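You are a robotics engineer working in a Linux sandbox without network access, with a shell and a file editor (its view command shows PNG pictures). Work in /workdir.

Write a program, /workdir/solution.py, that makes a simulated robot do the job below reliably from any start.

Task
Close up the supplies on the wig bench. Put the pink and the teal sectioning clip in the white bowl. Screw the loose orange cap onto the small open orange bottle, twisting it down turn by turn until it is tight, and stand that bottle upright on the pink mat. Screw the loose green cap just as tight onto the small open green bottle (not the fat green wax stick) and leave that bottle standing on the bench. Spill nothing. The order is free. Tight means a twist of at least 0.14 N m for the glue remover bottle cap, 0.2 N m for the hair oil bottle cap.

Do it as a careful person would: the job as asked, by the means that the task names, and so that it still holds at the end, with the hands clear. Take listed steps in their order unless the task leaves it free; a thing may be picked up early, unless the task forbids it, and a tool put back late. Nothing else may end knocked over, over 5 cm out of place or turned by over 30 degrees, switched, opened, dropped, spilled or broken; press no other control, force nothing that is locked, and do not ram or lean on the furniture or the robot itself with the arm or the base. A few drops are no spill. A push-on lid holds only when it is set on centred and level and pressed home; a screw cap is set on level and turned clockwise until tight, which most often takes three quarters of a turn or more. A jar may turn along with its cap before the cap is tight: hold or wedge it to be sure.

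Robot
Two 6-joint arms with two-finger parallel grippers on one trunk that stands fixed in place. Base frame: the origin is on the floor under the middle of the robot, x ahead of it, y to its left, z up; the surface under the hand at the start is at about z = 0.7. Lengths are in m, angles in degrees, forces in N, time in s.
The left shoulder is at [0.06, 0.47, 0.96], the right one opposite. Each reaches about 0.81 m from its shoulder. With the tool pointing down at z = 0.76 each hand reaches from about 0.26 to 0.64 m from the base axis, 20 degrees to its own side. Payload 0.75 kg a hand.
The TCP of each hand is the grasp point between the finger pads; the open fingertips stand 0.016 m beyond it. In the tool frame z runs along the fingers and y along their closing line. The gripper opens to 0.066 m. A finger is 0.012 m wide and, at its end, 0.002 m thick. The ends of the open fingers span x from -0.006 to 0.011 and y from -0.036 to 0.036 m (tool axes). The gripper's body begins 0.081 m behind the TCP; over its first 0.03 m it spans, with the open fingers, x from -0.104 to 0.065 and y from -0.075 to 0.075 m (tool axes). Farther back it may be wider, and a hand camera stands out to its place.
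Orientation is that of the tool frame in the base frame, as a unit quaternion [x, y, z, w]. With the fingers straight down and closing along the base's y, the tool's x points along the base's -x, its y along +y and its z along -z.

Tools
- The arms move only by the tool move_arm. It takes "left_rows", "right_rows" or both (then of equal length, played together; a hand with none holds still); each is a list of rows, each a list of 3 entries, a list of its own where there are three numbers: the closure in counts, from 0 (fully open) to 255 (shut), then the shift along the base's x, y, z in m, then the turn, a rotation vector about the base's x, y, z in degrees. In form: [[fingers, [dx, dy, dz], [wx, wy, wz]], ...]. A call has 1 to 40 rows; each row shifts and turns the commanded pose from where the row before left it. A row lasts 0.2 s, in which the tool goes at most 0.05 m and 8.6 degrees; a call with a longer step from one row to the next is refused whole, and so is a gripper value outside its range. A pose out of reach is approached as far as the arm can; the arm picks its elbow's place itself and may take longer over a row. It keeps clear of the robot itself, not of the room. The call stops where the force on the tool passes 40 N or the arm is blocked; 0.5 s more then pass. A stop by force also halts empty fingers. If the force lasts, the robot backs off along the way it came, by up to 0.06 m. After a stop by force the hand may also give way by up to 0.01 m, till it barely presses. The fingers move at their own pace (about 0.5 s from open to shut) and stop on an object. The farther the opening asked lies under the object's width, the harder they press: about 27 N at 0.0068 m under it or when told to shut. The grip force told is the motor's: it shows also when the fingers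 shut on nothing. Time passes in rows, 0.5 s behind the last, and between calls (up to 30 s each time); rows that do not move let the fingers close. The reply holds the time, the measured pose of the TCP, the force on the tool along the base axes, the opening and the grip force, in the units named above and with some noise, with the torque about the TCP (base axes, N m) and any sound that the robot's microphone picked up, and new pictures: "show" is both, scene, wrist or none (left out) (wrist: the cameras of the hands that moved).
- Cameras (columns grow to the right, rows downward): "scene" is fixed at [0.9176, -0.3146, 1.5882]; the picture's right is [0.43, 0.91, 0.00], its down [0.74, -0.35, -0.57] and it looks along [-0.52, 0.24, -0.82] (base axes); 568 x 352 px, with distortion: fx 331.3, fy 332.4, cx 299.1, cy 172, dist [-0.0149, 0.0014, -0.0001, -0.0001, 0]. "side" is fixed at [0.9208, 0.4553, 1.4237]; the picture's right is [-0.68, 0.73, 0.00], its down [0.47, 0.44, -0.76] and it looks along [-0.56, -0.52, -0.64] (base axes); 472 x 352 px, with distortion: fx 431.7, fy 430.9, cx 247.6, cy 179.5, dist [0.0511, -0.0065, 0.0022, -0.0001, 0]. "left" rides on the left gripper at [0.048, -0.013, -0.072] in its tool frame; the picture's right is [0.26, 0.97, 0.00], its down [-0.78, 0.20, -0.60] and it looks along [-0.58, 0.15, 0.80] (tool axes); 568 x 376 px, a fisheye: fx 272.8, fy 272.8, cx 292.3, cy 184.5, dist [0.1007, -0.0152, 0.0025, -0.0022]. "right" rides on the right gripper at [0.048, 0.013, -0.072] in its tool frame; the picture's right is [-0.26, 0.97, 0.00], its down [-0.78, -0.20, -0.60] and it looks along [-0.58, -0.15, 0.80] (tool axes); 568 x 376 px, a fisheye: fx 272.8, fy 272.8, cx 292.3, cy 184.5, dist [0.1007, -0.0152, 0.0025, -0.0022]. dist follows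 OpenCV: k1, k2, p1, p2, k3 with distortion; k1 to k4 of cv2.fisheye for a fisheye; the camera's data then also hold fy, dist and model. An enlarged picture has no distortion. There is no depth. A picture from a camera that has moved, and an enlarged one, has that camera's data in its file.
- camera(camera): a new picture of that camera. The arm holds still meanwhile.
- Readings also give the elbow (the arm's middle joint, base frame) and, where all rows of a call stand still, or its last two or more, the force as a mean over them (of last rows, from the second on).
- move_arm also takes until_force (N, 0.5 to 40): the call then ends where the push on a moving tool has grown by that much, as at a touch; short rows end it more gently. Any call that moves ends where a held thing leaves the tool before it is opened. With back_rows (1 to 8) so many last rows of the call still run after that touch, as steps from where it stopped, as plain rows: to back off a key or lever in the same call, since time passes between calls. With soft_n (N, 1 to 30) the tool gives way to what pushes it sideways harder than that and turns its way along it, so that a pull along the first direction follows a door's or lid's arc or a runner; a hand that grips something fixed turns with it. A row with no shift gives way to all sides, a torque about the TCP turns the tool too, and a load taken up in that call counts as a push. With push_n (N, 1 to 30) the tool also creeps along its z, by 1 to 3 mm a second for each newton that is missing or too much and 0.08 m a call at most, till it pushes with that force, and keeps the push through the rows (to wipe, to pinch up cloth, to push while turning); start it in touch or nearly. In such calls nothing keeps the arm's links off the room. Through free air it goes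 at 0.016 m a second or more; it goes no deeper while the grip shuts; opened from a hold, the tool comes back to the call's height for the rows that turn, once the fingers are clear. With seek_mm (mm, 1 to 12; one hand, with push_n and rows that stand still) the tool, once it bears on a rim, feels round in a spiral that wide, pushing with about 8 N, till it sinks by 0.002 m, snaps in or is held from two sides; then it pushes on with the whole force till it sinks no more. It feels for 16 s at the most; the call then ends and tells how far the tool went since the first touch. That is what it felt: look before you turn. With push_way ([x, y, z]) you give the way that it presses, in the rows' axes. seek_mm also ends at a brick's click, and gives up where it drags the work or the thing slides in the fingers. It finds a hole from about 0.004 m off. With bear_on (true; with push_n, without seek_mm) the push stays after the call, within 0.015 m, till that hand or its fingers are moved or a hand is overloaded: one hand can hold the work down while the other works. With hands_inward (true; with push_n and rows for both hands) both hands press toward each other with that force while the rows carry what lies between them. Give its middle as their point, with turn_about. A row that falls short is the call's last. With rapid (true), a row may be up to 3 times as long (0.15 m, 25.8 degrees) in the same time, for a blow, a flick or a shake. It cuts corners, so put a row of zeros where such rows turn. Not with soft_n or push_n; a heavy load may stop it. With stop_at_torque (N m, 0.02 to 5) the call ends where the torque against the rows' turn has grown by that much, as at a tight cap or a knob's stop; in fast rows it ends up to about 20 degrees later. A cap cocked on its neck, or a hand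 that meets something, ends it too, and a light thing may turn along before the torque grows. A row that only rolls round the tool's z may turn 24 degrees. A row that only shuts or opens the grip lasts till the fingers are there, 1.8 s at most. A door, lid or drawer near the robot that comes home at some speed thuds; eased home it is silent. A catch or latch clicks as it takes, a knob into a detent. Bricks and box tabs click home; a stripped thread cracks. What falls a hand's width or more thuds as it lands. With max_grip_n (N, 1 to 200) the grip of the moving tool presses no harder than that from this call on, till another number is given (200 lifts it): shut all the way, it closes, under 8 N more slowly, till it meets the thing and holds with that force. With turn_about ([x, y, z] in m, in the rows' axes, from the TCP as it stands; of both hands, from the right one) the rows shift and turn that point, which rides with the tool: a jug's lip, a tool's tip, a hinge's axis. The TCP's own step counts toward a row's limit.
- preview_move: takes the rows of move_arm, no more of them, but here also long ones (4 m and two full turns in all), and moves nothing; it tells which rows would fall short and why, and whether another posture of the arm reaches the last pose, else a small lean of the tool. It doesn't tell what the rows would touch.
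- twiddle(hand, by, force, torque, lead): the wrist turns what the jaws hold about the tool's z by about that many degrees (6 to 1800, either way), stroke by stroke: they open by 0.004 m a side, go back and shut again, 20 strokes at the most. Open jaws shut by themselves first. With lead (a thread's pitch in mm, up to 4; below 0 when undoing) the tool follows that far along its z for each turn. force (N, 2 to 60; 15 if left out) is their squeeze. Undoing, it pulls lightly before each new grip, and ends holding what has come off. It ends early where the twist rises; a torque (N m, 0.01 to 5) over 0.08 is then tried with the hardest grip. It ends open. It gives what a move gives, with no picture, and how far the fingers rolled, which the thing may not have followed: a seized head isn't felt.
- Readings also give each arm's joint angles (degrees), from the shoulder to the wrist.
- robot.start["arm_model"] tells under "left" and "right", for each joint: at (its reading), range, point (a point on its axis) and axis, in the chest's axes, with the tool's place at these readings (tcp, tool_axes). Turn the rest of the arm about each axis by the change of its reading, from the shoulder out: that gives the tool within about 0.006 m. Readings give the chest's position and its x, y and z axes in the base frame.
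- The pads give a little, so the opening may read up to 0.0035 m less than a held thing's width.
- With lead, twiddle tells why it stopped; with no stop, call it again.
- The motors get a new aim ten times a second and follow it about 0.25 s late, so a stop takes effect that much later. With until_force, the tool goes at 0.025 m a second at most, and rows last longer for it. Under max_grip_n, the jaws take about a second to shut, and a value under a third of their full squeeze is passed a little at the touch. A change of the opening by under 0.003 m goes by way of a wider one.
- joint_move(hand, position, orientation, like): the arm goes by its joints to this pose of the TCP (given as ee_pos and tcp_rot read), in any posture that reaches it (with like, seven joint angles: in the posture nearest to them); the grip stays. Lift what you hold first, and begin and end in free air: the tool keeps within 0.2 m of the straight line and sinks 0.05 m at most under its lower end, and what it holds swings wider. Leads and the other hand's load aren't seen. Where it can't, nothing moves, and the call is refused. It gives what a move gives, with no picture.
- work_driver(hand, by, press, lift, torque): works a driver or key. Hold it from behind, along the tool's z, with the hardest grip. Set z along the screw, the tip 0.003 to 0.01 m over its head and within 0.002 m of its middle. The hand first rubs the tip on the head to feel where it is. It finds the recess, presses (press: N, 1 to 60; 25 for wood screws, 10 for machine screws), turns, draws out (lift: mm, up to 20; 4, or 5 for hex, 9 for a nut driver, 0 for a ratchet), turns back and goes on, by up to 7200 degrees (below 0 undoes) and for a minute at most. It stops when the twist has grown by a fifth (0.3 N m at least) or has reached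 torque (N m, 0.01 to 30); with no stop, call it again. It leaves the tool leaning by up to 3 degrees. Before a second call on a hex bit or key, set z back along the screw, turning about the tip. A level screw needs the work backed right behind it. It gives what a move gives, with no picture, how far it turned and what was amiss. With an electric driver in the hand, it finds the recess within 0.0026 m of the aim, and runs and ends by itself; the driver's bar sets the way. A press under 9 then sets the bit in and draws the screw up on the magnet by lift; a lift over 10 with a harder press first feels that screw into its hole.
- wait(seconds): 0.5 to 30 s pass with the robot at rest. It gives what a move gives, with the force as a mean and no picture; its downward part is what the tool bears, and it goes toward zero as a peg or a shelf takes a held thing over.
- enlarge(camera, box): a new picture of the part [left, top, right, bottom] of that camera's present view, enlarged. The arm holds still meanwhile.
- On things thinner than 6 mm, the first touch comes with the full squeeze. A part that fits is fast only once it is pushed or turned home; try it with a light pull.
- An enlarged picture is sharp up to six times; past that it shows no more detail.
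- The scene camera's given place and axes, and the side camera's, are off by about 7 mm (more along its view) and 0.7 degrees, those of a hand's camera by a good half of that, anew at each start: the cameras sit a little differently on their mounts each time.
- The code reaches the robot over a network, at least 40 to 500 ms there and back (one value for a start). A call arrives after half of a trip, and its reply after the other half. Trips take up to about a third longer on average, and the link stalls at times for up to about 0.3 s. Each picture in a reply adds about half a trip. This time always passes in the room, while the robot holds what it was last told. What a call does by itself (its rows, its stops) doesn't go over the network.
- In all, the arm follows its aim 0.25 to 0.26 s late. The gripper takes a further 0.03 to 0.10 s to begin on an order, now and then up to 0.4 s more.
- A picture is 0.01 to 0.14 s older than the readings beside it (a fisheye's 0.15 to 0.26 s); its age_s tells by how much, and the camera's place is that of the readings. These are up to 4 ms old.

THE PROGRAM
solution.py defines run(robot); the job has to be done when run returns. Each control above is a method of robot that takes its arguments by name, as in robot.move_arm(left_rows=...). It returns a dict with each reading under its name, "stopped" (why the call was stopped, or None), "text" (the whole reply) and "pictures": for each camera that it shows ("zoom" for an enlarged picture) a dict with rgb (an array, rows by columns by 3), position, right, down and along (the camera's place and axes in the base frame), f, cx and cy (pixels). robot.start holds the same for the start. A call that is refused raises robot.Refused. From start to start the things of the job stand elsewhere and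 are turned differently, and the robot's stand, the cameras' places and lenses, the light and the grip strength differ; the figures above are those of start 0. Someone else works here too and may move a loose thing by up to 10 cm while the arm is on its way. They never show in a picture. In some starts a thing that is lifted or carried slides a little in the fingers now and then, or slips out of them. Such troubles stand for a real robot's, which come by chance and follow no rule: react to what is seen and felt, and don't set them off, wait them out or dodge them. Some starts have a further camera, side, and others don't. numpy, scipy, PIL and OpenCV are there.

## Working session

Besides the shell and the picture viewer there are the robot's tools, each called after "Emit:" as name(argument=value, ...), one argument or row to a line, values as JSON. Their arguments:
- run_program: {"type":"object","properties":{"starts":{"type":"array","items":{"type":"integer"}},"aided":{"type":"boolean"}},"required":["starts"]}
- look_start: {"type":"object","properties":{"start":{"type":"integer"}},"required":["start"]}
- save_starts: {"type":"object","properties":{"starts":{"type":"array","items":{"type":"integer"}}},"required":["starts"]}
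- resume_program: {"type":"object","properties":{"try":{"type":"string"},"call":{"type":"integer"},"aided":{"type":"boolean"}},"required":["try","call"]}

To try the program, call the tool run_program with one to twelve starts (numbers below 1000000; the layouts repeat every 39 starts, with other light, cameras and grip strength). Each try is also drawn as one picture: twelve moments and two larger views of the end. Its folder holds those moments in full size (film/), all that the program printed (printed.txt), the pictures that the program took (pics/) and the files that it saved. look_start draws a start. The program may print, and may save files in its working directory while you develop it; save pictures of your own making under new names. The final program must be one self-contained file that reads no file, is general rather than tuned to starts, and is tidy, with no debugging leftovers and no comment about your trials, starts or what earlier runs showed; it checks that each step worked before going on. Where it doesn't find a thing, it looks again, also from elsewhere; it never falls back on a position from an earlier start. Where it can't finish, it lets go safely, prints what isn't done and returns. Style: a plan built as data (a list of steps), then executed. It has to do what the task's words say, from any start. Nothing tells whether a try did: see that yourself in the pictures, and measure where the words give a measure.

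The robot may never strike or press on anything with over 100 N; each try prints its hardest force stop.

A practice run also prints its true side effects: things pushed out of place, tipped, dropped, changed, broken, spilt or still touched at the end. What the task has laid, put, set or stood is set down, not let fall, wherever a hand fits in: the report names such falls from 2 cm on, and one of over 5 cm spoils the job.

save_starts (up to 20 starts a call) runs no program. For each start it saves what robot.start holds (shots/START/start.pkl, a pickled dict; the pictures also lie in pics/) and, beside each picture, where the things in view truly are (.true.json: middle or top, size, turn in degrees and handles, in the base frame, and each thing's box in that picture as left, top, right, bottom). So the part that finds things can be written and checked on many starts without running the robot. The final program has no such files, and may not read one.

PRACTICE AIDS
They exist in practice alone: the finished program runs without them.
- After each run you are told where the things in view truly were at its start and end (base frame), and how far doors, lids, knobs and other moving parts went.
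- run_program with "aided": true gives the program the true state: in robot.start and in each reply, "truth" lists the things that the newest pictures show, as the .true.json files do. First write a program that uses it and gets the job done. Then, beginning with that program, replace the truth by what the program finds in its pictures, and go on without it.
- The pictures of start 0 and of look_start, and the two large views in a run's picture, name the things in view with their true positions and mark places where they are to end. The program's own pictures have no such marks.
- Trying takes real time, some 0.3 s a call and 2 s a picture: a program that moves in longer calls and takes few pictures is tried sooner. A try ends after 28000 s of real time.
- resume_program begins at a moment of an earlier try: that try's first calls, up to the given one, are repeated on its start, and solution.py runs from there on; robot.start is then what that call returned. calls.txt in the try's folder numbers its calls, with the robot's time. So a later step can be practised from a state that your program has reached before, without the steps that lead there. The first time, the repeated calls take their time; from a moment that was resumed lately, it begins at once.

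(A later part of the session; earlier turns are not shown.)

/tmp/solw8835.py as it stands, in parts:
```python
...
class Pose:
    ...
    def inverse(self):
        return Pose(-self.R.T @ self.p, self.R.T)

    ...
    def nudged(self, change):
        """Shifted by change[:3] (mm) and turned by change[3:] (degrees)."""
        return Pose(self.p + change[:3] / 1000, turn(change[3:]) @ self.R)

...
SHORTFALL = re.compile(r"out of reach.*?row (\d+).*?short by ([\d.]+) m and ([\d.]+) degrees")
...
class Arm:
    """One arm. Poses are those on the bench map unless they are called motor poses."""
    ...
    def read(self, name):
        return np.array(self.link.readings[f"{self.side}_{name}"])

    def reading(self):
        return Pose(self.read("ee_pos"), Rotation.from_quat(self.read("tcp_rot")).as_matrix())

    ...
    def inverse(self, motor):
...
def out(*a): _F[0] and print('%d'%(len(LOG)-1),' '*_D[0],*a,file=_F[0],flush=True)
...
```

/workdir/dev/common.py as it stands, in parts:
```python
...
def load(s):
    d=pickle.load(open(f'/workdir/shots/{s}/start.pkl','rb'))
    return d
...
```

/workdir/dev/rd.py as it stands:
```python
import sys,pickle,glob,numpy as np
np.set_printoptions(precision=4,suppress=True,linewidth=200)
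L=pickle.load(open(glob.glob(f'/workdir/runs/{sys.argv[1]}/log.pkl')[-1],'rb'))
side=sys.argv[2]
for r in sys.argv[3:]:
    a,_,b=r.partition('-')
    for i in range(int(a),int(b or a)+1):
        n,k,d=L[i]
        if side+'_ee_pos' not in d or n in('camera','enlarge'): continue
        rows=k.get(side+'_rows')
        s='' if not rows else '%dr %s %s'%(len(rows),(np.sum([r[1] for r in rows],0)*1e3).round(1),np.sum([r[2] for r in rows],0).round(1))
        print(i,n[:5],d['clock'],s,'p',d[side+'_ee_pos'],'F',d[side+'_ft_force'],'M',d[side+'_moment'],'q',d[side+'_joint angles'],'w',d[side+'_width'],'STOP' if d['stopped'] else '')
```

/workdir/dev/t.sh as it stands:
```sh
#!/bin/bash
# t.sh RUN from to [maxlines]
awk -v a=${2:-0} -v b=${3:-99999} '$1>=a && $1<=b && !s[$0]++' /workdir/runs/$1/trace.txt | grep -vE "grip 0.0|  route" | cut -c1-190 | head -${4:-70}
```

```bash
cd /workdir && python - <<'E'
import pickle
L=pickle.load(open('runs/032_start136/log.pkl','rb'))
for i in range(466,500):
    n,k,d=L[i]
    t=d['text']
    if n=='move_arm':
        print(i,t[:260].replace('\n',' | '))
E
python dev/rd.py 032_start136 left 482-530; dev/t.sh 032_start136 460 600 60
```

```text
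466 clock: 632.8 | left_ee_pos: [0.4409, 0.0833, 0.8498] | left_tcp_rot: [0.402, 0.896, -0.071, 0.177] | left_ft_force: [8.4, -9.9, -2.0] | left_mean force: [6.15, -6.87, -2.8] | left_moment: [0.34, 0.24, -0.01] | left_width: 0.066 | left_gripper_force: 0.0 | left_joint angles: [
467 clock: 636.5 | left_ee_pos: [0.4484, 0.0802, 0.8539] | left_tcp_rot: [-0.27, 0.955, -0.026, 0.122] | left_ft_force: [-13.2, 15.0, 0.7] | left_moment: [-0.29, -0.23, -0.12] | left_width: 0.066 | left_gripper_force: 0.1 | left_joint angles: [49.2, 39.9, 0.0, 70.6, -13.0, 61.4
468 clock: 640.3 | left_ee_pos: [0.453, 0.0724, 0.8585] | left_tcp_rot: [0.81, -0.585, -0.026, -0.006] | left_ft_force: [-16.2, 17.3, -0.4] | left_moment: [-0.17, -0.34, -0.06] | left_width: 0.066 | left_gripper_force: 0.1 | left_joint angles: [45.4, 51.7, 0.0, 46.2, -0.2, 85.1
469 clock: 641.3 | left_ee_pos: [0.4513, 0.0739, 0.8557] | left_tcp_rot: [0.811, -0.584, -0.029, -0.006] | left_ft_force: [14.5, -14.9, 0.4] | left_moment: [0.21, 0.3, 0.0] | left_width: 0.066 | left_gripper_force: 0.1 | left_joint angles: [45.4, 51.6, 0.0, 46.9, -0.1, 84.9, 15
472 clock: 644.8 | left_ee_pos: [0.4506, 0.0744, 0.853] | left_tcp_rot: [0.81, -0.585, -0.03, -0.007] | left_ft_force: [16.4, -17.9, -0.3] | left_mean force: [14.2, -14.71, -0.22] | left_moment: [0.33, 0.23, 0.01] | left_width: 0.0441 | left_gripper_force: 0.1 | left_joint angles
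473 clock: 646.3 | left_ee_pos: [0.4662, 0.0586, 0.8343] | left_tcp_rot: [0.813, -0.581, -0.034, -0.007] | left_ft_force: [-22.3, 21.6, -0.6] | left_moment: [-0.28, -0.26, -0.06] | left_width: 0.0441 | left_gripper_force: 0.0 | left_joint angles: [45.4, 61.7, 0.0, 31.4, -0.1, 9
474 clock: 647.5 | left_ee_pos: [0.4691, 0.0519, 0.8443] | left_tcp_rot: [0.811, -0.584, -0.012, -0.002] | left_ft_force: [9.2, -9.1, -5.0] | left_moment: [-0.05, 0.03, 0.04] | left_width: 0.0441 | left_gripper_force: 0.0 | left_joint angles: [45.6, 60.3, 0.0, 32.1, 0.0, 89.0, 
475 clock: 648.6 | left_ee_pos: [0.4683, 0.0553, 0.8417] | left_tcp_rot: [0.813, -0.582, -0.021, -0.004] | left_ft_force: [-1.8, 1.5, 3.4] | left_moment: [-0.3, -0.19, -0.05] | left_width: 0.0441 | left_gripper_force: 0.0 | left_joint angles: [45.5, 60.5, 0.0, 32.2, 0.0, 89.6, 
476 clock: 649.8 | left_ee_pos: [0.465, 0.0584, 0.8355] | left_tcp_rot: [0.812, -0.583, -0.034, -0.006] | left_ft_force: [-18.9, 19.6, -0.9] | left_moment: [-0.34, -0.16, -0.02] | left_width: 0.0441 | left_gripper_force: 0.1 | left_joint angles: [45.5, 61.3, 0.0, 32.0, -0.1, 90
477 clock: 650.9 | left_ee_pos: [0.4662, 0.0561, 0.8334] | left_tcp_rot: [0.812, -0.583, -0.028, -0.006] | left_ft_force: [4.0, -4.0, 3.7] | left_moment: [0.2, 0.26, -0.04] | left_width: 0.0441 | left_gripper_force: 0.0 | left_joint angles: [45.6, 61.4, 0.0, 32.2, -0.1, 89.6, 1
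478 clock: 651.9 | left_ee_pos: [0.4612, 0.0607, 0.8237] | left_tcp_rot: [0.812, -0.583, -0.041, -0.008] | left_ft_force: [20.6, -19.3, -1.9] | left_moment: [0.23, 0.31, -0.03] | left_width: 0.0441 | left_gripper_force: 0.1 | left_joint angles: [45.6, 60.9, 0.0, 35.0, -0.1, 88.
480 clock: 654.1 | left_ee_pos: [0.4629, 0.0559, 0.7983] | left_tcp_rot: [0.812, -0.583, -0.034, -0.007] | left_ft_force: [-14.7, 16.7, 3.2] | left_moment: [0.22, 0.35, -0.01] | left_width: 0.0441 | left_gripper_force: 0.1 | left_joint angles: [45.8, 63.5, 0.0, 34.7, -0.1, 85.8
481 clock: 655.3 | left_ee_pos: [0.4625, 0.0566, 0.7957] | left_tcp_rot: [0.812, -0.583, -0.034, -0.007] | left_ft_force: [7.7, -9.5, 2.8] | left_moment: [0.18, 0.33, 0.05] | left_width: 0.0441 | left_gripper_force: 0.1 | left_joint angles: [45.8, 63.3, 0.0, 35.6, -0.2, 85.1, 1
482 clock: 656.6 | left_ee_pos: [0.4632, 0.059, 0.7941] | left_tcp_rot: [0.812, -0.582, -0.038, -0.009] | left_ft_force: [6.5, -6.1, 2.0] | left_moment: [0.12, 0.27, 0.06] | left_width: 0.0441 | left_gripper_force: 0.0 | left_joint angles: [45.6, 63.3, 0.0, 35.9, -0.2, 85.1, 15
483 clock: 658.0 | left_ee_pos: [0.4645, 0.0567, 0.8037] | left_tcp_rot: [0.811, -0.584, -0.033, -0.007] | left_ft_force: [-1.2, 1.5, -7.1] | left_moment: [-0.16, -0.36, -0.02] | left_width: 0.0441 | left_gripper_force: 0.0 | left_joint angles: [45.6, 63.0, 0.0, 34.7, -0.1, 86.
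484 clock: 659.2 | left_ee_pos: [0.464, 0.0544, 0.8001] | left_tcp_rot: [0.811, -0.584, -0.03, -0.005] | left_ft_force: [-15.4, 16.4, 1.8] | left_moment: [-0.17, -0.23, -0.08] | left_width: 0.0441 | left_gripper_force: 0.0 | left_joint angles: [45.8, 63.1, 0.0, 35.1, 0.0, 85.1,
485 clock: 660.4 | left_ee_pos: [0.4645, 0.0551, 0.7994] | left_tcp_rot: [0.811, -0.584, -0.03, -0.005] | left_ft_force: [-13.0, 13.5, 3.0] | left_moment: [-0.08, -0.12, 0.05] | left_width: 0.0441 | left_gripper_force: 0.0 | left_joint angles: [45.7, 63.2, 0.0, 35.1, 0.0, 85.1,
486 clock: 661.3 | left_ee_pos: [0.4594, 0.0606, 0.7901] | left_tcp_rot: [0.811, -0.583, -0.043, -0.008] | left_ft_force: [17.1, -17.3, -1.3] | left_moment: [0.28, 0.25, 0.01] | left_width: 0.0441 | left_gripper_force: 0.0 | left_joint angles: [45.7, 62.8, 0.0, 37.7, 0.0, 84.3,
488 clock: 663.3 | left_ee_pos: [0.4638, 0.0561, 0.7966] | left_tcp_rot: [0.811, -0.583, -0.035, -0.01] | left_ft_force: [-19.3, 19.6, 1.9] | left_moment: [-0.22, 0.0, -0.04] | left_width: 0.0441 | left_gripper_force: 0.1 | left_joint angles: [45.9, 63.9, 0.0, 34.3, -0.4, 86.0,
489 clock: 664.5 | left_ee_pos: [0.4638, 0.0553, 0.7996] | left_tcp_rot: [0.812, -0.583, -0.029, -0.008] | left_ft_force: [13.0, -14.5, -6.1] | left_moment: [0.04, -0.14, 0.03] | left_width: 0.0441 | left_gripper_force: 0.0 | left_joint angles: [45.9, 62.9, 0.0, 35.6, -0.3, 84.
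490 clock: 665.6 | left_ee_pos: [0.4636, 0.0554, 0.7998] | left_tcp_rot: [0.812, -0.582, -0.03, -0.004] | left_ft_force: [5.7, -7.0, 3.1] | left_moment: [0.33, 0.2, 0.04] | left_width: 0.0441 | left_gripper_force: 0.1 | left_joint angles: [45.7, 62.8, 0.0, 35.7, 0.2, 84.9, 154.
491 clock: 666.8 | left_ee_pos: [0.4635, 0.057, 0.7982] | left_tcp_rot: [0.812, -0.583, -0.033, -0.006] | left_ft_force: [-9.7, 9.7, 2.0] | left_moment: [-0.32, -0.18, -0.01] | left_width: 0.0441 | left_gripper_force: 0.1 | left_joint angles: [45.7, 62.9, 0.0, 35.9, 0.0, 85.0, 
492 clock: 668.0 | left_ee_pos: [0.4635, 0.0571, 0.798] | left_tcp_rot: [0.812, -0.583, -0.033, -0.006] | left_ft_force: [-8.1, 9.3, 2.5] | left_moment: [-0.27, -0.13, 0.02] | left_width: 0.0441 | left_gripper_force: 0.1 | left_joint angles: [45.7, 62.9, 0.0, 35.9, 0.0, 85.0, 1
493 clock: 669.1 | left_ee_pos: [0.4645, 0.0583, 0.7977] | left_tcp_rot: [0.812, -0.583, -0.033, -0.01] | left_ft_force: [-14.8, 16.2, 3.4] | left_moment: [-0.28, -0.12, 0.01] | left_width: 0.0441 | left_gripper_force: 0.0 | left_joint angles: [45.7, 63.0, 0.0, 35.9, -0.5, 85.0
494 clock: 670.3 | left_ee_pos: [0.4602, 0.0628, 0.7901] | left_tcp_rot: [0.811, -0.583, -0.044, -0.012] | left_ft_force: [7.3, -7.2, -1.6] | left_moment: [-0.14, -0.04, -0.02] | left_width: 0.0441 | left_gripper_force: 0.0 | left_joint angles: [45.7, 62.8, 0.0, 37.9, -0.5, 84.
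496 clock: 672.3 | left_ee_pos: [0.463, 0.0589, 0.7962] | left_tcp_rot: [0.812, -0.583, -0.037, -0.008] | left_ft_force: [-18.8, 18.5, 1.6] | left_moment: [0.02, -0.11, 0.0] | left_width: 0.0441 | left_gripper_force: 0.1 | left_joint angles: [45.7, 63.1, 0.0, 36.0, -0.2, 85.2, 
497 clock: 673.7 | left_ee_pos: [0.4621, 0.0585, 0.7961] | left_tcp_rot: [0.812, -0.583, -0.037, -0.008] | left_ft_force: [-3.8, 5.2, 1.1] | left_moment: [-0.01, 0.15, 0.0] | left_width: 0.0441 | left_gripper_force: 0.0 | left_joint angles: [45.7, 63.0, 0.0, 36.2, -0.2, 85.1, 1
498 clock: 675.0 | left_ee_pos: [0.4621, 0.058, 0.7963] | left_tcp_rot: [0.81, -0.585, -0.037, -0.01] | left_ft_force: [-20.0, 20.3, 1.8] | left_moment: [-0.21, -0.07, 0.03] | left_width: 0.0441 | left_gripper_force: 0.0 | left_joint angles: [45.8, 63.2, 0.0, 35.8, -0.3, 85.3, 
499 clock: 676.4 | left_ee_pos: [0.4643, 0.0599, 0.796] | left_tcp_rot: [0.812, -0.582, -0.038, -0.01] | left_ft_force: [-14.3, 14.0, 2.0] | left_moment: [0.0, 0.13, -0.02] | left_width: 0.0441 | left_gripper_force: 0.0 | left_joint angles: [45.5, 63.5, 0.0, 35.2, -0.3, 85.8, 1
482 move_ 656.6 3r [0.4 1.3 0. ] [ 0.2  0.1 -0. ] p [0.4632, 0.059, 0.7941] F [6.5, -6.1, 2.0] M [0.12, 0.27, 0.06] q [45.6, 63.3, 0.0, 35.9, -0.2, 85.1, 154.3] w 0.0441 
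483 move_ 658.0 3r [ 2.1 -7.7 29.6] [-2.4 -1.7 -0.3] p [0.4645, 0.0567, 0.8037] F [-1.2, 1.5, -7.1] M [-0.16, -0.36, -0.02] q [45.6, 63.0, 0.0, 34.7, -0.1, 86.1, 154.1] w 0.0441 
484 move_ 659.2 2r [ -3.7   3.5 -29. ] [1.7 1.6 0.2] p [0.464, 0.0544, 0.8001] F [-15.4, 16.4, 1.8] M [-0.17, -0.23, -0.08] q [45.8, 63.1, 0.0, 35.1, 0.0, 85.1, 154.3] w 0.0441 
485 move_ 660.4 2r [ 2.3  2.1 -0.8] [ 0.2 -0.2  0.2] p [0.4645, 0.0551, 0.7994] F [-13.0, 13.5, 3.0] M [-0.08, -0.12, 0.05] q [45.7, 63.2, 0.0, 35.1, 0.0, 85.1, 154.3] w 0.0441 
486 move_ 661.3 1r [-3.6  0.9  5.4] [-0.   0.3 -0.2] p [0.4594, 0.0606, 0.7901] F [17.1, -17.3, -1.3] M [0.28, 0.25, 0.01] q [45.7, 62.8, 0.0, 37.7, 0.0, 84.3, 154.3] w 0.0441 
488 move_ 663.3 4r [ 2.6 -0.1 -5.9] [ 0.5 -0.2  0. ] p [0.4638, 0.0561, 0.7966] F [-19.3, 19.6, 1.9] M [-0.22, 0.0, -0.04] q [45.9, 63.9, 0.0, 34.3, -0.4, 86.0, 154.5] w 0.0441 
489 move_ 664.5 2r [ 4.6 -5.8 25.8] [-2.4 -1.6  0.1] p [0.4638, 0.0553, 0.7996] F [13.0, -14.5, -6.1] M [0.04, -0.14, 0.03] q [45.9, 62.9, 0.0, 35.6, -0.3, 84.9, 154.5] w 0.0441 
490 move_ 665.6 2r [ -3.1   5.  -22.8] [ 1.6  1.7 -0. ] p [0.4636, 0.0554, 0.7998] F [5.7, -7.0, 3.1] M [0.33, 0.2, 0.04] q [45.7, 62.8, 0.0, 35.7, 0.2, 84.9, 154.4] w 0.0441 
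491 move_ 666.8 2r [-0.3  2.6 -3. ] [ 0.8  0.2 -0.1] p [0.4635, 0.057, 0.7982] F [-9.7, 9.7, 2.0] M [-0.32, -0.18, -0.01] q [45.7, 62.9, 0.0, 35.9, 0.0, 85.0, 154.3] w 0.0441 
492 move_ 668.0 2r [0.2 0.2 0. ] [ 0.1 -0.1 -0. ] p [0.4635, 0.0571, 0.798] F [-8.1, 9.3, 2.5] M [-0.27, -0.13, 0.02] q [45.7, 62.9, 0.0, 35.9, 0.0, 85.0, 154.3] w 0.0441 
493 move_ 669.1 2r [0.1 0.1 0. ] [ 0.1 -0.1 -0. ] p [0.4645, 0.0583, 0.7977] F [-14.8, 16.2, 3.4] M [-0.28, -0.12, 0.01] q [45.7, 63.0, 0.0, 35.9, -0.5, 85.0, 154.3] w 0.0441 
494 move_ 670.3 1r [-3.7  1.8  4.2] [0.1 0.1 0.1] p [0.4602, 0.0628, 0.7901] F [7.3, -7.2, -1.6] M [-0.14, -0.04, -0.02] q [45.7, 62.8, 0.0, 37.9, -0.5, 84.5, 154.3] w 0.0441 
496 move_ 672.3 4r [ 1.5 -3.7 -4.2] [-0.3  0.1  0. ] p [0.463, 0.0589, 0.7962] F [-18.8, 18.5, 1.6] M [0.02, -0.11, 0.0] q [45.7, 63.1, 0.0, 36.0, -0.2, 85.2, 154.3] w 0.0441 
497 move_ 673.7 3r [-1.5 -1.5 -0. ] [-0. -0.  0.] p [0.4621, 0.0585, 0.7961] F [-3.8, 5.2, 1.1] M [-0.01, 0.15, 0.0] q [45.7, 63.0, 0.0, 36.2, -0.2, 85.1, 154.4] w 0.0441 
498 move_ 675.0 3r [ 0.1  0.1 -0. ] [-0.   0.  -0.5] p [0.4621, 0.058, 0.7963] F [-20.0, 20.3, 1.8] M [-0.21, -0.07, 0.03] q [45.8, 63.2, 0.0, 35.8, -0.3, 85.3, 154.2] w 0.0441 
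499 move_ 676.4 3r [2.9 2.8 0. ] [ 0.  -0.   0.9] p [0.4643, 0.0599, 0.796] F [-14.3, 14.0, 2.0] M [0.0, 0.13, -0.02] q [45.5, 63.5, 0.0, 35.2, -0.3, 85.8, 154.3] w 0.0441 
500 move_ 677.8 3r [-3.4 -3.4 -0. ] [-0.2  0.1 -0.3] p [0.463, 0.0579, 0.7942] F [8.0, -8.6, 2.9] M [0.37, 0.21, -0.08] q [45.7, 63.4, 0.0, 35.8, -0.2, 85.1, 154.5] w 0.0441 
501 move_ 679.1 3r [ 0.  -0.   0.1] [-0.1  0.1 -0.4] p [0.4619, 0.0584, 0.7925] F [8.6, -7.3, 1.1] M [0.27, 0.12, -0.02] q [45.8, 63.3, 0.0, 36.2, -0.2, 84.9, 154.3] w 0.0441 
502 move_ 680.3 1r [-2.9  4.9 -1. ] [0.6 0.3 0.2] p [0.4591, 0.0612, 0.7886] F [19.1, -19.7, 2.4] M [-0.02, 0.05, 0.02] q [45.8, 63.1, 0.0, 37.4, -0.1, 84.7, 154.3] w 0.0438 
504 move_ 681.8 1r [0. 0. 0.] [-0.1  0.1 -3. ] p [0.4585, 0.0621, 0.7886] F [-3.2, 3.2, -0.7] M [-0.25, -0.27, 0.04] q [45.7, 63.2, 0.0, 37.4, -0.1, 84.9, 151.3] w 0.0441 
505 move_ 683.0 1r [0. 0. 0.] [-0.1  0.1 -3. ] p [0.4576, 0.063, 0.7881] F [4.0, -2.4, -0.2] M [0.02, 0.07, -0.01] q [45.7, 63.1, 0.0, 37.6, -0.1, 85.1, 148.7] w 0.0441 
506 move_ 683.9 1r [0. 0. 0.] [-0.1  0.1 -3. ] p [0.457, 0.0633, 0.7857] F [20.7, -21.5, 2.0] M [0.19, 0.33, -0.01] q [45.7, 62.9, 0.0, 38.5, -0.1, 84.3, 145.6] w 0.0438 
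507 move_ 684.9 1r [0. 0. 0.] [-0.1  0.1 -3. ] p [0.4567, 0.0636, 0.7857] F [8.7, -9.5, -2.1] M [0.3, 0.15, 0.01] q [45.7, 62.9, 0.0, 38.5, -0.1, 84.4, 142.7] w 0.0441 
508 move_ 685.8 1r [0. 0. 0.] [-0.1  0.1 -3. ] p [0.4565, 0.0637, 0.7859] F [14.6, -15.0, -0.3] M [0.34, 0.26, 0.04] q [45.7, 62.9, 0.0, 38.5, -0.1, 84.5, 139.6] w 0.0441 
509 move_ 686.8 1r [0. 0. 0.] [-0.1  0.1 -3. ] p [0.457, 0.0639, 0.7858] F [9.7, -9.2, -1.1] M [0.24, 0.28, 0.05] q [45.7, 62.9, 0.0, 38.5, -0.1, 84.5, 136.8] w 0.0441 
510 move_ 687.8 1r [0. 0. 0.] [-0.1  0.1 -3. ] p [0.4578, 0.0645, 0.785] F [12.9, -11.8, -1.8] M [0.07, 0.14, 0.09] q [45.6, 62.8, 0.0, 38.8, -0.2, 84.1, 133.8] w 0.0441 
511 move_ 688.7 1r [0. 0. 0.] [-0.1  0.1 -3. ] p [0.4582, 0.0648, 0.785] F [1.9, 0.7, -2.2] M [-0.02, 0.07, 0.11] q [45.6, 62.8, 0.0, 38.7, -0.2, 84.1, 130.7] w 0.0441 
512 move_ 689.7 1r [0. 0. 0.] [-0.1  0.1 -3. ] p [0.4583, 0.0648, 0.785] F [0.0, 2.1, -2.5] M [0.0, 0.07, 0.08] q [45.6, 62.8, 0.0, 38.7, -0.3, 84.2, 128.0] w 0.0441 
513 move_ 691.7 6r [ 3.6 -3.7  1.1] [ 1.  -2.  27.1] p [0.4607, 0.0596, 0.7926] F [-1.5, 2.6, 0.7] M [0.19, 0.34, -0.04] q [45.7, 63.1, 0.0, 36.7, -0.1, 84.9, 154.3] w 0.0441 
514 move_ 693.0 3r [ 1.4  1.4 -0.1] [-0.   0.  -0.2] p [0.4614, 0.0594, 0.7932] F [0.3, -0.1, 1.3] M [0.24, 0.31, -0.03] q [45.7, 63.1, 0.0, 36.6, -0.2, 84.8, 154.3] w 0.0441 
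515 move_ 694.4 3r [-0.6 -0.6 -0. ] [-0.2  0.2  0. ] p [0.4608, 0.0594, 0.7931] F [-12.2, 12.0, 1.3] M [0.19, 0.04, 0.03] q [45.7, 63.2, 0.0, 36.5, -0.1, 85.1, 154.3] w 0.0441 
516 move_ 695.8 3r [1. 1. 0.] [ 0.2 -0.2 -0.1] p [0.4624, 0.0594, 0.7955] F [-14.1, 13.7, 1.6] M [0.06, -0.1, 0.0] q [45.6, 63.3, 0.0, 35.8, -0.1, 85.6, 153.7] w 0.0441 
517 move_ 697.1 3r [ 0.1 -2.3 -0.1] [-0.2 -0.5  0.2] p [0.4642, 0.0582, 0.7952] F [4.0, -2.7, 3.2] M [0.29, 0.29, -0.06] q [45.6, 63.2, 0.0, 36.0, -0.2, 84.8, 154.2] w 0.0441 
518 move_ 698.5 3r [-2.6 -0.6  0.1] [0.  0.6 0. ] p [0.4632, 0.0565, 0.7981] F [-21.4, 23.3, 1.5] M [-0.22, -0.37, -0.05] q [45.8, 63.5, 0.0, 34.8, -0.2, 85.8, 154.4] w 0.0441 
519 move_ 699.7 1r [-0.8  3.   4.8] [0.3 0.  0.2] p [0.4591, 0.0605, 0.7916] F [14.7, -16.0, -1.2] M [0.34, 0.16, -0.02] q [45.8, 63.2, 0.0, 36.8, -0.2, 85.3, 154.4] w 0.0441 
521 move_ 701.7 4r [ 7.1 -6.  21.4] [-2.3 -1.9  0.2] p [0.4626, 0.0568, 0.7995] F [11.8, -11.6, -5.3] M [0.3, 0.25, 0.05] q [45.7, 63.0, 0.0, 35.6, 0.0, 85.4, 154.5] w 0.0441 
522 move_ 702.9 2r [ -2.5   5.2 -25.3] [ 1.9  1.4 -0.3] p [0.4652, 0.0571, 0.7994] F [-12.9, 12.2, 2.8] M [-0.1, 0.08, 0.1] q [45.6, 63.1, 0.0, 35.3, -0.1, 85.2, 154.5] w 0.0441 
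523 move_ 704.1 2r [-1.5 -1.5 -0.5] [ 0.1 -0.1 -0.4] p [0.4656, 0.0574, 0.7992] F [-12.0, 14.2, 4.0] M [-0.06, 0.11, 0.07] q [45.6, 63.1, 0.0, 35.3, -0.1, 85.2, 154.3] w 0.0441 
524 move_ 705.2 2r [ 2.9 -5.5 25.8] [-1.8 -1.7  0.1] p [0.4656, 0.0564, 0.8] F [-0.8, 1.2, -7.1] M [-0.23, -0.14, 0.06] q [45.6, 63.2, 0.0, 35.1, -0.1, 85.3, 154.3] w 0.0441 
525 move_ 706.4 2r [-0.7 -1.2 -0.1] [-0.1 -0.1 -0. ] p [0.4647, 0.0548, 0.8007] F [4.4, -2.6, -6.0] M [-0.1, 0.01, 0.02] q [45.8, 63.1, 0.0, 35.1, -0.1, 85.2, 154.3] w 0.0441 
526 move_ 707.3 1r [ -4.6   6.  -18.4] [ 1.6  1.8 -0. ] p [0.4637, 0.0558, 0.7998] F [5.3, -5.0, 0.6] M [-0.19, 0.02, -0.01] q [45.8, 62.9, 0.0, 35.6, -0.2, 85.1, 154.3] w 0.0441 
528 move_ 709.0 2r [ 3.6  0.2 -5.2] [0.1 0.1 0.3] p [0.4638, 0.0557, 0.7998] F [-9.9, 9.7, 2.7] M [0.18, 0.34, 0.02] q [45.8, 63.0, 0.0, 35.4, -0.2, 85.2, 154.3] w 0.0441 
529 move_ 710.2 2r [-0.7  2.4 -1. ] [0.5 0.5 0.1] p [0.4651, 0.0577, 0.7996] F [-20.7, 19.3, 2.1] M [-0.22, -0.35, -0.03] q [45.6, 63.2, 0.0, 35.1, -0.2, 85.5, 154.3] w 0.0441 
530 move_ 711.3 2r [-3.4 -3.3 -0. ] [-0.1  0.1 -0.4] p [0.4629, 0.0567, 0.7996] F [-18.2, 19.4, 2.0] M [-0.22, -0.32, 0.0] q [45.8, 63.2, 0.0, 35.1, -0.2, 85.8, 154.4] w 0.0441 
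460    feel (-4.0 -0.4 6.6) (-3.6 1.3 -0.1) (-1.9 -0.4 0.2) (-2.1 2.0 0.1) (-3.1 -1.3 -3.5) (-2.5 0.3 -4.4) (-2.6 -1.3 -6.0) (-2.3 -0.1 -9.4)
465   > tighten left right green cap 0.2
465    stroke left green cap -> <19>  
470    view left -> _ 0.69 [-1.2  1.6  0.4  0.1 -0.2 -0.1] > [-1.   1.4  0.3  0.1 -0.1 -0.1]  
471    fit (0.4709 0.0493 0.7836 y81 t0) [6] -> [(0.4735 0.0437 0.7830 y81 t0) 0.906] left green cap  
478    settle (0.4737 0.0447 0.8366 y111 l0) 0.003 -> None left e[ -5.6   4.8 -13.8] 1.5 
479    fit (0.4735 0.0437 0.7836 y81 t0) [6] -> [(0.4732 0.0422 0.7837 y81 t0) 0.863] left green cap  
486    settle (0.4733 0.0432 0.8017 y111 l-0) -> None left e[ -7.    6.3 -12.4] 1.8 
487    fit (0.4732 0.0422 0.7836 y81 t0) [6] -> [(0.4734 0.0420 0.7830 y81 t0) 0.82] left green cap  
494    settle (0.4735 0.0430 0.8010 y111 l-0) -> None left e[ -6.4   8.7 -11.8] 2.0 
495    fit (0.4734 0.0420 0.7836 y81 t0) [6] -> [(0.4733 0.0421 0.7829 y81 t0) 0.82] left green cap  
502    settle (0.4734 0.0431 0.8009 y111 l-0) -> None left e[ -7.4   7.  -13.3] 2.0 
503    fit (0.4733 0.0421 0.7836 y81 t0) [6] -> [(0.4730 0.0423 0.7830 y81 t0) 0.84] left green cap  
519    settle (0.4731 0.0433 0.8010 y111 l-0) -> None left e[ -7.1   6.  -10.4] 2.1 
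520    fit (0.4730 0.0423 0.7836 y81 t0) [6] -> [(0.4725 0.0426 0.7835 y81 t0) 0.74] left green cap  
526    settle (0.4727 0.0435 0.8015 y111 l-0) -> None left e[-2.1  1.  -2.3] 0.4 
527    fit (0.4725 0.0426 0.7836 y81 t0) [6] -> [(0.4735 0.0421 0.7845 y81 t0) 0.72] left green cap  
534    settle (0.4736 0.0431 0.8025 y111 l0) -> None left e[-4.9  5.  -6.6] 1.4 
535    fit (0.4735 0.0421 0.7836 y81 t0) [6] -> [(0.4728 0.0425 0.7837 y81 t0) 0.72] left green cap  
536    grip 0 -> None left w0.0222 f33.0 
555    twists [4, -1, -2, 2, 4, 5, 8, 10, 7, 8, 5, 4, 5, 7, 5, 7, 7, 2, 8, 6, 8, 4, 8, 7, 10, 2, 8] w 0.0222 []
564    settle (0.4729 0.0435 0.8017 y111 l-0) -> None left e[ -9.1   8.8 -14.1] 2.2 
565    fit (0.4728 0.0425 0.7836 y81 t0) [6] -> [(0.4700 0.0443 0.7818 y81 t0) 0.94] left green cap  
572    settle (0.4702 0.0453 0.7999 y111 l-0) -> None left e[ -7.5   8.7 -13. ] 2.3 
573    fit (0.4700 0.0443 0.7836 y81 t0) [6] -> [(0.4706 0.0443 0.7817 y81 t0) 0.939] left green cap  
580    settle (0.4707 0.0453 0.7997 y111 l-0) -> None left e[ -8.9  10.2 -14.1] 2.8 
581    fit (0.4706 0.0443 0.7836 y81 t0) [6] -> [(0.4707 0.0441 0.7814 y81 t0) 0.94] left green cap  
582    grip 0 -> None left w0.0177 f33.3 
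582    XX tighten left right green cap 0.2 the fingers did not close on the green cap
582  > start_over
591   > let_stand right
599   > look_round
600    view scene -> _  
```

```bash
cd /workdir && cat > dev/aims.py <<'E'
import sys,pickle,numpy as np,types
sys.path.insert(0,'/workdir')
np.set_printoptions(precision=1,suppress=True,linewidth=200)
import glob
src=''.join(open(f).read() for f in sorted(glob.glob('/workdir/src/*.py')))
S=types.ModuleType('S'); sys.modules['S']=S; exec(src,S.__dict__)
from scipy.spatial.transform import Rotation
def series(run,side):
    L=pickle.load(open(f'/workdir/runs/{run}/log.pkl','rb'))
    class Lk: pass
    lk=Lk(); lk.readings=next(d for n,k,d in L if 'left_ee_pos' in d)
    arm=S.Arm(lk,side); aim=arm.reading(); out=[]
    for i,(n,k,d) in enumerate(L):
        if 'left_ee_pos' not in d: continue
        lk.readings=d; tag=''
        if n=='joint_move' and k['hand']==side:
            aim=S.Pose(np.array(k['position']),Rotation.from_quat(k['orientation']).as_matrix()); tag='JM'
        elif n=='move_arm' and k.get(side+'_rows'):
            for r in k[side+'_rows']: aim=aim.nudged(np.r_[np.array(r[1])*1000,r[2]])
            if S.SHORTFALL.search(d['text']): tag='SHORT'
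        else: continue
        if d['stopped']: tag+=' STOP'; aim=arm.reading()
        out.append((i,tag,arm.inverse(arm.reading()),arm.inverse(aim)-arm.inverse(arm.reading()),np.delete(d[side+'_joint angles'],2),d['text']))
    return out
if __name__=='__main__':
    a,b=map(int,sys.argv[3].split('-'))
    for i,tag,q,dq,qr,t in series(sys.argv[1],sys.argv[2]):
        if a<=i<=b: print(i,tag,q,'aim-q',dq,'q-read',(q-qr)[[1,2,4]])
E
python dev/aims.py 032_start136 left 385-512
```

```text
406  [29.2 15.6 92.1 -0.3 68.1 -2.7] aim-q [ 0.   0.3 -1.4 -0.  -0.  -0.4] q-read [ 0.   0.  -0.1]
407  [34.7 36.9 77.  -0.2 45.6 -3.4] aim-q [ 0.3 -0.2 -0.9  0.  -0.5  0.2] q-read [-0.  0. -0.]
408  [34.7 36.8 77.1 -0.2 45.4 -3.3] aim-q [ 0.2 -1.2 -0.5  0.   0.   0.3] q-read [-0.1  0.1 -0.2]
411  [34.7 36.8 77.1 -0.3 45.6 -3.3] aim-q [ 0.2 -1.2 -0.4  0.1 -0.1  0.2] q-read [-0.1  0.1 -0. ]
412  [35.  56.8 61.2 -0.2 41.1 -2.7] aim-q [ 0.1  0.3 -2.2  0.1  1.1  0.2] q-read [-0.1  0.1 -0.2]
413  [35.1 56.9 61.1 -0.3 41.3 -2.6] aim-q [ 0.  -1.2 -0.6  0.2  0.   0.1] q-read [-0.  0. -0.]
415  [34.9 65.  51.1  0.2 43.5 -3.5] aim-q [-0.1  0.6 -1.8  0.   0.5  0.6] q-read [ 0.  -0.1  0.1]
416  [34.7 65.6 50.1  0.4 43.  -3.7] aim-q [ 0.   0.1 -0.9 -0.3 -0.5  0.9] q-read [-0.1  0.2 -0.2]
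417  [34.9 64.9 51.5 -0.4 42.9 -1.9] aim-q [ 0.1 -2.3 -0.5  0.2  0.7 -0.4] q-read [ 0.  -0.  -0.1]
418  [34.8 65.  51.2 -0.  43.3 -2.6] aim-q [ 0.1  0.4 -1.4  0.1  0.4  0.2] q-read [ 0.  -0.1  0.1]
419  [34.8 65.7 49.9  0.  42.9 -3.1] aim-q [ 0.1 -0.  -0.5  0.2 -0.3  0.2] q-read [ 0.  -0.1 -0. ]
420  [34.9 65.5 50.3  0.1 43.5 -2.9] aim-q [ 0.  -2.3  0.1  0.2  0.1  0.1] q-read [-0.   0.  -0.1]
421  [34.8 65.5 50.1  0.4 43.7 -3.2] aim-q [ 0.1 -1.2 -0.1 -0.2 -0.3  0.5] q-read [ 0.  -0.1  0.1]
423  [34.8 65.5 50.1  0.2 43.6 -3. ] aim-q [ 0.1 -1.2 -0.1  0.  -0.2  0.3] q-read [ 0. -0.  0.]
424  [34.8 54.2 49.   0.2 57.  -3.1] aim-q [ 0.1 -3.2 -0.   0.1 -0.6  0.4] q-read [-0.  -0.  -0.1]
425  [39.7 44.1 67.   0.3 48.6 -2.8] aim-q [ 0.2 -2.3 -0.6  0.  -0.4  0.2] q-read [-0.   0.1 -0.1]
426  [45.3 38.6 77.8  0.3 42.6 -3. ] aim-q [ 0.4 -2.3 -0.8  0.2  0.3  0.2] q-read [ 0.  0. -0.]
427  [45.4 39.5 78.1  0.5 42.3 -3.3] aim-q [ 0.4 -0.1 -0.9  0.1  0.   0.5] q-read [-0.   0.1 -0.1]
428  [45.5 39.5 78.1  0.5 42.2 -3.3] aim-q [ 0.2 -1.2 -0.5  0.1 -0.2  0.3] q-read [ 0.   0.  -0.1]
430  [45.3 39.5 78.4  1.  41.7 -3.3] aim-q [ 0.1  0.  -0.6 -0.1 -0.   0.4] q-read [-0.  0. -0.]
431  [45.3 39.5 78.4  1.  41.6 -3.3] aim-q [ 0.3 -1.2 -0.6 -0.  -0.2  0.3] q-read [ 0.   0.  -0.1]
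433  [45.3 41.3 76.6  1.2 41.6 -3.6] aim-q [ 0.4  0.  -1.3 -0.3  0.1  0.6] q-read [ 0.1 -0.   0. ]
434  [45.5 41.3 76.3  0.6 41.5 -3.4] aim-q [ 0.3 -0.1 -1.7 -0.   0.8  0.1] q-read [ 0.   0.1 -0.1]
435  [45.6 41.4 76.1  0.5 41.8 -3.2] aim-q [ 0.2 -1.2 -1.   0.  -0.   0.2] q-read [-0.   0.  -0.1]
437  [45.5 42.1 77.6  0.8 39.6 -3.6] aim-q [ 0.2 -0.3 -0.3 -0.1 -0.2  0.6] q-read [-0.  0.  0.]
438  [45.4 42.  78.3  0.8 37.7 -3.4] aim-q [-0.2  0.4 -0.4  0.3  0.4  0. ] q-read [-0.1  0.2 -0.2]
439  [45.7 42.3 77.6  0.8 38.5 -3. ] aim-q [ 0.6  0.3 -1.3 -0.3  0.7  0.6] q-read [-0.   0.  -0.1]
440  [45.2 42.7 76.9  1.5 38.9 -4. ] aim-q [-0.2  0.1 -0.9 -0.3  0.4  0.3] q-read [-0. -0.  0.]
441  [45.8 42.7 77.6 -0.1 38.  -2.2] aim-q [ 0.6  0.3 -0.7  0.5  0.6  0. ] q-read [ 0.  -0.1  0. ]
442  [45.4 43.2 76.8  0.8 38.8 -3.5] aim-q [-0.4 -0.  -1.6  0.3  0.8 -0.2] q-read [-0.  -0.  -0.1]
443  [45.8 43.2 76.6 -0.  39.3 -2.3] aim-q [ 0.7  0.1 -1.7  0.3  0.6  0.3] q-read [-0.1  0.1 -0.1]
444  [45.4 43.4 76.4  1.  39.3 -3.6] aim-q [-0.4  0.2 -1.8  0.2  0.7 -0. ] q-read [ 0.1 -0.  -0.1]
445  [45.7 43.5 76.2  0.2 39.5 -2.6] aim-q [ 0.8  0.2 -2.   0.   0.7  0.5] q-read [-0.   0.1 -0.1]
446  [45.4 43.6 75.9  1.  39.6 -3.7] aim-q [-0.4  0.2 -2.1  0.1  0.8  0. ] q-read [ 0. -0. -0.]
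447  [45.6 44.  75.1  0.2 40.2 -2.6] aim-q [ 0.8  0.1 -1.6  0.1  0.3  0.5] q-read [-0.  0. -0.]
448  [45.3 44.3 74.6  1.3 39.9 -3.8] aim-q [-0.3 -0.1 -1.4 -0.1 -0.1  0.2] q-read [ 0. -0.  0.]
449  [45.5 44.6 74.1  0.4 40.7 -2.9] aim-q [ 0.9 -0.2 -1.3 -0.2  0.2  0.8] q-read [-0. -0. -0.]
450  [45.5 43.  73.2  0.5 43.4 -2.9] aim-q [ 0.1 -3.  -0.8  0.1  0.1  0.2] q-read [-0.  0. -0.]
451  [45.5 42.9 73.2  0.5 43.1 -3. ] aim-q [ 0.2 -1.6 -0.6  0.1  0.3  0.2] q-read [ 0.  -0.  -0.1]
453  [45.4 42.4 76.   0.9 40.6 -3.3] aim-q [ 0.  -2.9  0.2  0.1 -0.6  0. ] q-read [-0.   0.1 -0.2]
454  [45.1 42.5 77.5  1.6 37.7 -4.3] aim-q [-0.3  0.6 -0.6 -0.1  0.8 -0. ] q-read [ 0.   0.1 -0.2]
455  [45.5 43.  76.4  0.5 38.8 -2.8] aim-q [ 0.8  0.3 -1.  -0.1  0.6  0.4] q-read [-0. -0. -0.]
456  [45.  43.  76.4  1.7 38.8 -4.4] aim-q [-0.5  0.5 -1.4 -0.1  0.8 -0.2] q-read [-0.1  0.1 -0.1]
457  [45.6 43.5 76.1  0.3 39.3 -2.8] aim-q [ 0.9  0.2 -1.4 -0.   0.5  0.7] q-read [-0.   0.1 -0.1]
458  [45.2 43.7 75.7  1.7 39.5 -4.5] aim-q [-0.6  0.1 -1.4 -0.1  0.5 -0.2] q-read [ 0.  -0.1 -0. ]
459  [45.6 43.9 75.8  0.4 39.3 -2.8] aim-q [ 0.9  0.1 -1.8 -0.1  0.8  0.7] q-read [-0.   0.1 -0.1]
460  [45.5 43.9 76.8  0.2 37.5 -2.9] aim-q [ 0.9  0.6 -0.6  0.1  0.1  0.8] q-read [-0.   0.1 -0.1]
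461  [45.6 43.7 77.3  0.1 36.8 -2.8] aim-q [ 0.1 -1.4 -0.9  0.1  0.5 -0.1] q-read [ 0.   0.1 -0.1]
462  [45.5 43.6 78.   0.3 36.3 -3. ] aim-q [ 0.2 -1.3 -1.6 -0.   1.   0.2] q-read [-0.   0.1 -0.1]
463  [45.4 37.2 83.7  0.4 37.1 -3.2] aim-q [ 0.2 -2.2 -1.2 -0.1  0.9  0.3] q-read [-0.  -0.1  0. ]
464  [45.3 31.6 87.1  0.5 39.1 -3.4] aim-q [ 0.4 -1.9 -1.4 -0.3  1.   0.5] q-read [-0.1  0.1 -0.2]
465  [45.3 31.6 88.3  0.5 37.8 -3.4] aim-q [ 0.2 -1.4 -1.6  0.1  1.   0.1] q-read [-0.   0.1 -0.2]
466  [45.3 31.6 88.3  0.4 38.2 -3.3] aim-q [ 0.1 -1.4 -1.5  0.2  0.7 -0. ] q-read [-0.  -0.   0.1]
467  [ 49.2  39.9  70.6 -13.   61.5  86.2] aim-q [ 0.1 -0.1 -1.5  0.   0.4  0.3] q-read [-0.  -0.   0.1]
468  [ 45.4  51.8  46.1  -0.2  85.2 153.7] aim-q [ 0.1  0.4 -2.3  0.   1.   0.6] q-read [ 0.1 -0.1  0.1]
469  [ 45.4  51.6  47.   -0.1  84.8 153.9] aim-q [ 0.2 -1.1 -1.8 -0.1  0.7  0.2] q-read [-0.   0.1 -0.1]
472  [ 45.4  51.6  47.5  -0.2  84.4 153.8] aim-q [ 0.1 -1.1 -2.3  0.   1.1  0.3] q-read [ 0.1 -0.1  0.1]
473  [ 45.4  61.7  31.3  -0.1  90.9 154.3] aim-q [ 0.4  0.1 -1.8  0.   0.6  0.5] q-read [ 0.  -0.1  0. ]
474  [ 45.6  60.3  32.2   0.   88.9 154.1] aim-q [ 0.4 -1.9 -2.6 -0.2  1.2  0.1] q-read [ 0.   0.1 -0.1]
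475  [ 45.5  60.7  31.8  -0.   89.9 154.3] aim-q [ 0.2  0.8 -2.3 -0.1  1.2  0.5] q-read [ 0.2 -0.4  0.3]
476  [ 45.5  61.3  32.   -0.   90.7 154.1] aim-q [ 0.5  0.6 -2.5 -0.3  1.   0.2] q-read [-0. -0. -0.]
477  [ 45.6  61.4  32.1  -0.1  89.8 154.2] aim-q [ 0.4  0.5 -2.6 -0.3  0.9  0.4] q-read [ 0.  -0.1  0.2]
478  [ 45.6  61.1  34.8  -0.1  89.  154.3] aim-q [ 0.3 -0.7 -3.4 -0.2  1.6  0.3] q-read [ 0.2 -0.2  0.2]
480  [ 45.8  63.3  35.1  -0.1  85.6 154.5] aim-q [ 0.3  0.5 -2.7 -0.4  0.8  0.3] q-read [-0.2  0.4 -0.2]
481  [ 45.8  63.2  35.9  -0.1  84.9 154.5] aim-q [ 0.1  0.7 -3.5 -0.4  1.7  0.1] q-read [-0.1  0.3 -0.2]
482  [ 45.6  63.5  35.6  -0.3  85.4 154.4] aim-q [ 0.1  0.3 -3.2 -0.3  1.4  0.1] q-read [ 0.2 -0.3  0.3]
483  [ 45.7  63.1  34.6  -0.1  86.2 154.2] aim-q [ 0.4 -2.1 -2.2 -0.   0.6  0.3] q-read [ 0.1 -0.1  0.1]
484  [ 45.8  63.3  34.8   0.   85.4 154.3] aim-q [ 0.3  0.5 -2.4 -0.2  0.9  0.4] q-read [ 0.2 -0.3  0.3]
485  [ 45.7  63.3  35.    0.   85.2 154.2] aim-q [ 0.1  0.6 -2.6 -0.5  1.   0.5] q-read [ 0.1 -0.1  0.1]
486  [ 45.7  63.   37.4  -0.   84.6 154.3] aim-q [ 0.2 -0.6 -3.2 -0.2  1.5  0.3] q-read [ 0.2 -0.3  0.3]
488  [ 45.9  64.   34.1  -0.4  86.  154.5] aim-q [ 0.1  0.1 -2.1 -0.3  0.8  0.1] q-read [ 0.1 -0.2  0. ]
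489  [ 45.9  62.9  35.7  -0.3  84.8 154.6] aim-q [-0.  -1.3 -3.7  0.1  1.6  0. ] q-read [-0.   0.1 -0.1]
490  [ 45.7  62.8  35.8   0.2  84.9 154.4] aim-q [-0.1  0.9 -3.8 -0.2  1.7 -0.1] q-read [ 0.   0.1 -0. ]
491  [ 45.7  63.   35.8  -0.   85.1 154.3] aim-q [-0.   1.1 -3.8 -0.4  1.9 -0. ] q-read [ 0.1 -0.1  0.1]
492  [ 45.7  63.   35.9  -0.   85.  154.3] aim-q [-0.   1.1 -3.9 -0.5  2.  -0. ] q-read [ 0.1 -0.   0. ]
493  [ 45.7  63.   35.8  -0.5  85.1 154.4] aim-q [ 0.   1.  -3.8 -0.2  1.9 -0. ] q-read [ 0.  -0.1  0.1]
494  [ 45.7  62.9  37.7  -0.5  84.7 154.3] aim-q [ 0.1 -0.7 -2.7 -0.2  1.4  0.3] q-read [ 0.1 -0.2  0.2]
496  [ 45.6  63.1  35.9  -0.2  85.3 154.3] aim-q [ 0.2  0.9 -3.8 -0.2  1.6  0.3] q-read [ 0.  -0.1  0.1]
497  [ 45.7  63.   36.2  -0.2  85.1 154.4] aim-q [ 0.3  1.  -4.1 -0.2  1.8  0.5] q-read [-0.  0.  0.]
498  [ 45.8  63.2  35.8  -0.4  85.4 154.2] aim-q [ 0.2  0.8 -3.6  0.1  1.5  0.1] q-read [-0.  -0.   0.1]
499  [ 45.5  63.5  35.3  -0.4  85.7 154.3] aim-q [ 0.1  0.5 -3.1  0.1  1.1  0.5] q-read [-0.   0.1 -0.1]
500  [ 45.7  63.6  35.3  -0.3  85.4 154.7] aim-q [ 0.3  0.4 -3.2  0.2  1.5  0.2] q-read [ 0.2 -0.5  0.3]
501  [ 45.7  63.4  36.1  -0.1  85.  154.3] aim-q [ 0.3  0.6 -4.   0.2  1.9  0.1] q-read [ 0.1 -0.1  0.1]
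502  [ 45.7  63.2  37.3  -0.1  84.8 154.2] aim-q [ 0.2 -0.7 -2.  -0.1  1.1  0.4] q-read [ 0.1 -0.1  0.1]
504  [ 45.7  63.1  37.6  -0.1  84.8 151.3] aim-q [ 0.2 -0.5 -2.3 -0.1  1.1  0.3] q-read [-0.1  0.2 -0.1]
505  [ 45.7  63.1  37.7  -0.1  85.  148.6] aim-q [ 0.2 -0.5 -2.4 -0.1  0.9 -0. ] q-read [-0.   0.1 -0.1]
506  [ 45.7  62.8  38.7  -0.1  84.2 145.6] aim-q [ 0.2 -0.3 -3.4 -0.   1.7  0. ] q-read [-0.1  0.2 -0.1]
507  [ 45.7  62.8  38.7  -0.1  84.3 142.8] aim-q [ 0.2 -0.3 -3.4 -0.   1.6 -0.2] q-read [-0.1  0.2 -0.1]
508  [ 45.8  62.8  38.6  -0.2  84.4 139.8] aim-q [ 0.2 -0.3 -3.3 -0.   1.4 -0.1] q-read [-0.1  0.1 -0.1]
509  [ 45.7  62.9  38.5  -0.2  84.5 136.9] aim-q [ 0.2 -0.4 -3.2  0.   1.4 -0.3] q-read [-0. -0. -0.]
510  [ 45.6  62.8  38.7  -0.1  84.2 133.8] aim-q [ 0.3 -0.3 -3.4 -0.   1.7 -0.2] q-read [ 0.  -0.1  0.1]
511  [ 45.6  63.   38.4  -0.3  84.4 130.9] aim-q [ 0.3 -0.5 -3.1  0.1  1.4 -0.2] q-read [ 0.2 -0.3  0.3]
512  [ 45.6  62.9  38.7  -0.3  84.2 127.9] aim-q [ 0.3 -0.4 -3.3  0.1  1.7 -0.3] q-read [ 0.1 -0.  -0. ]
```

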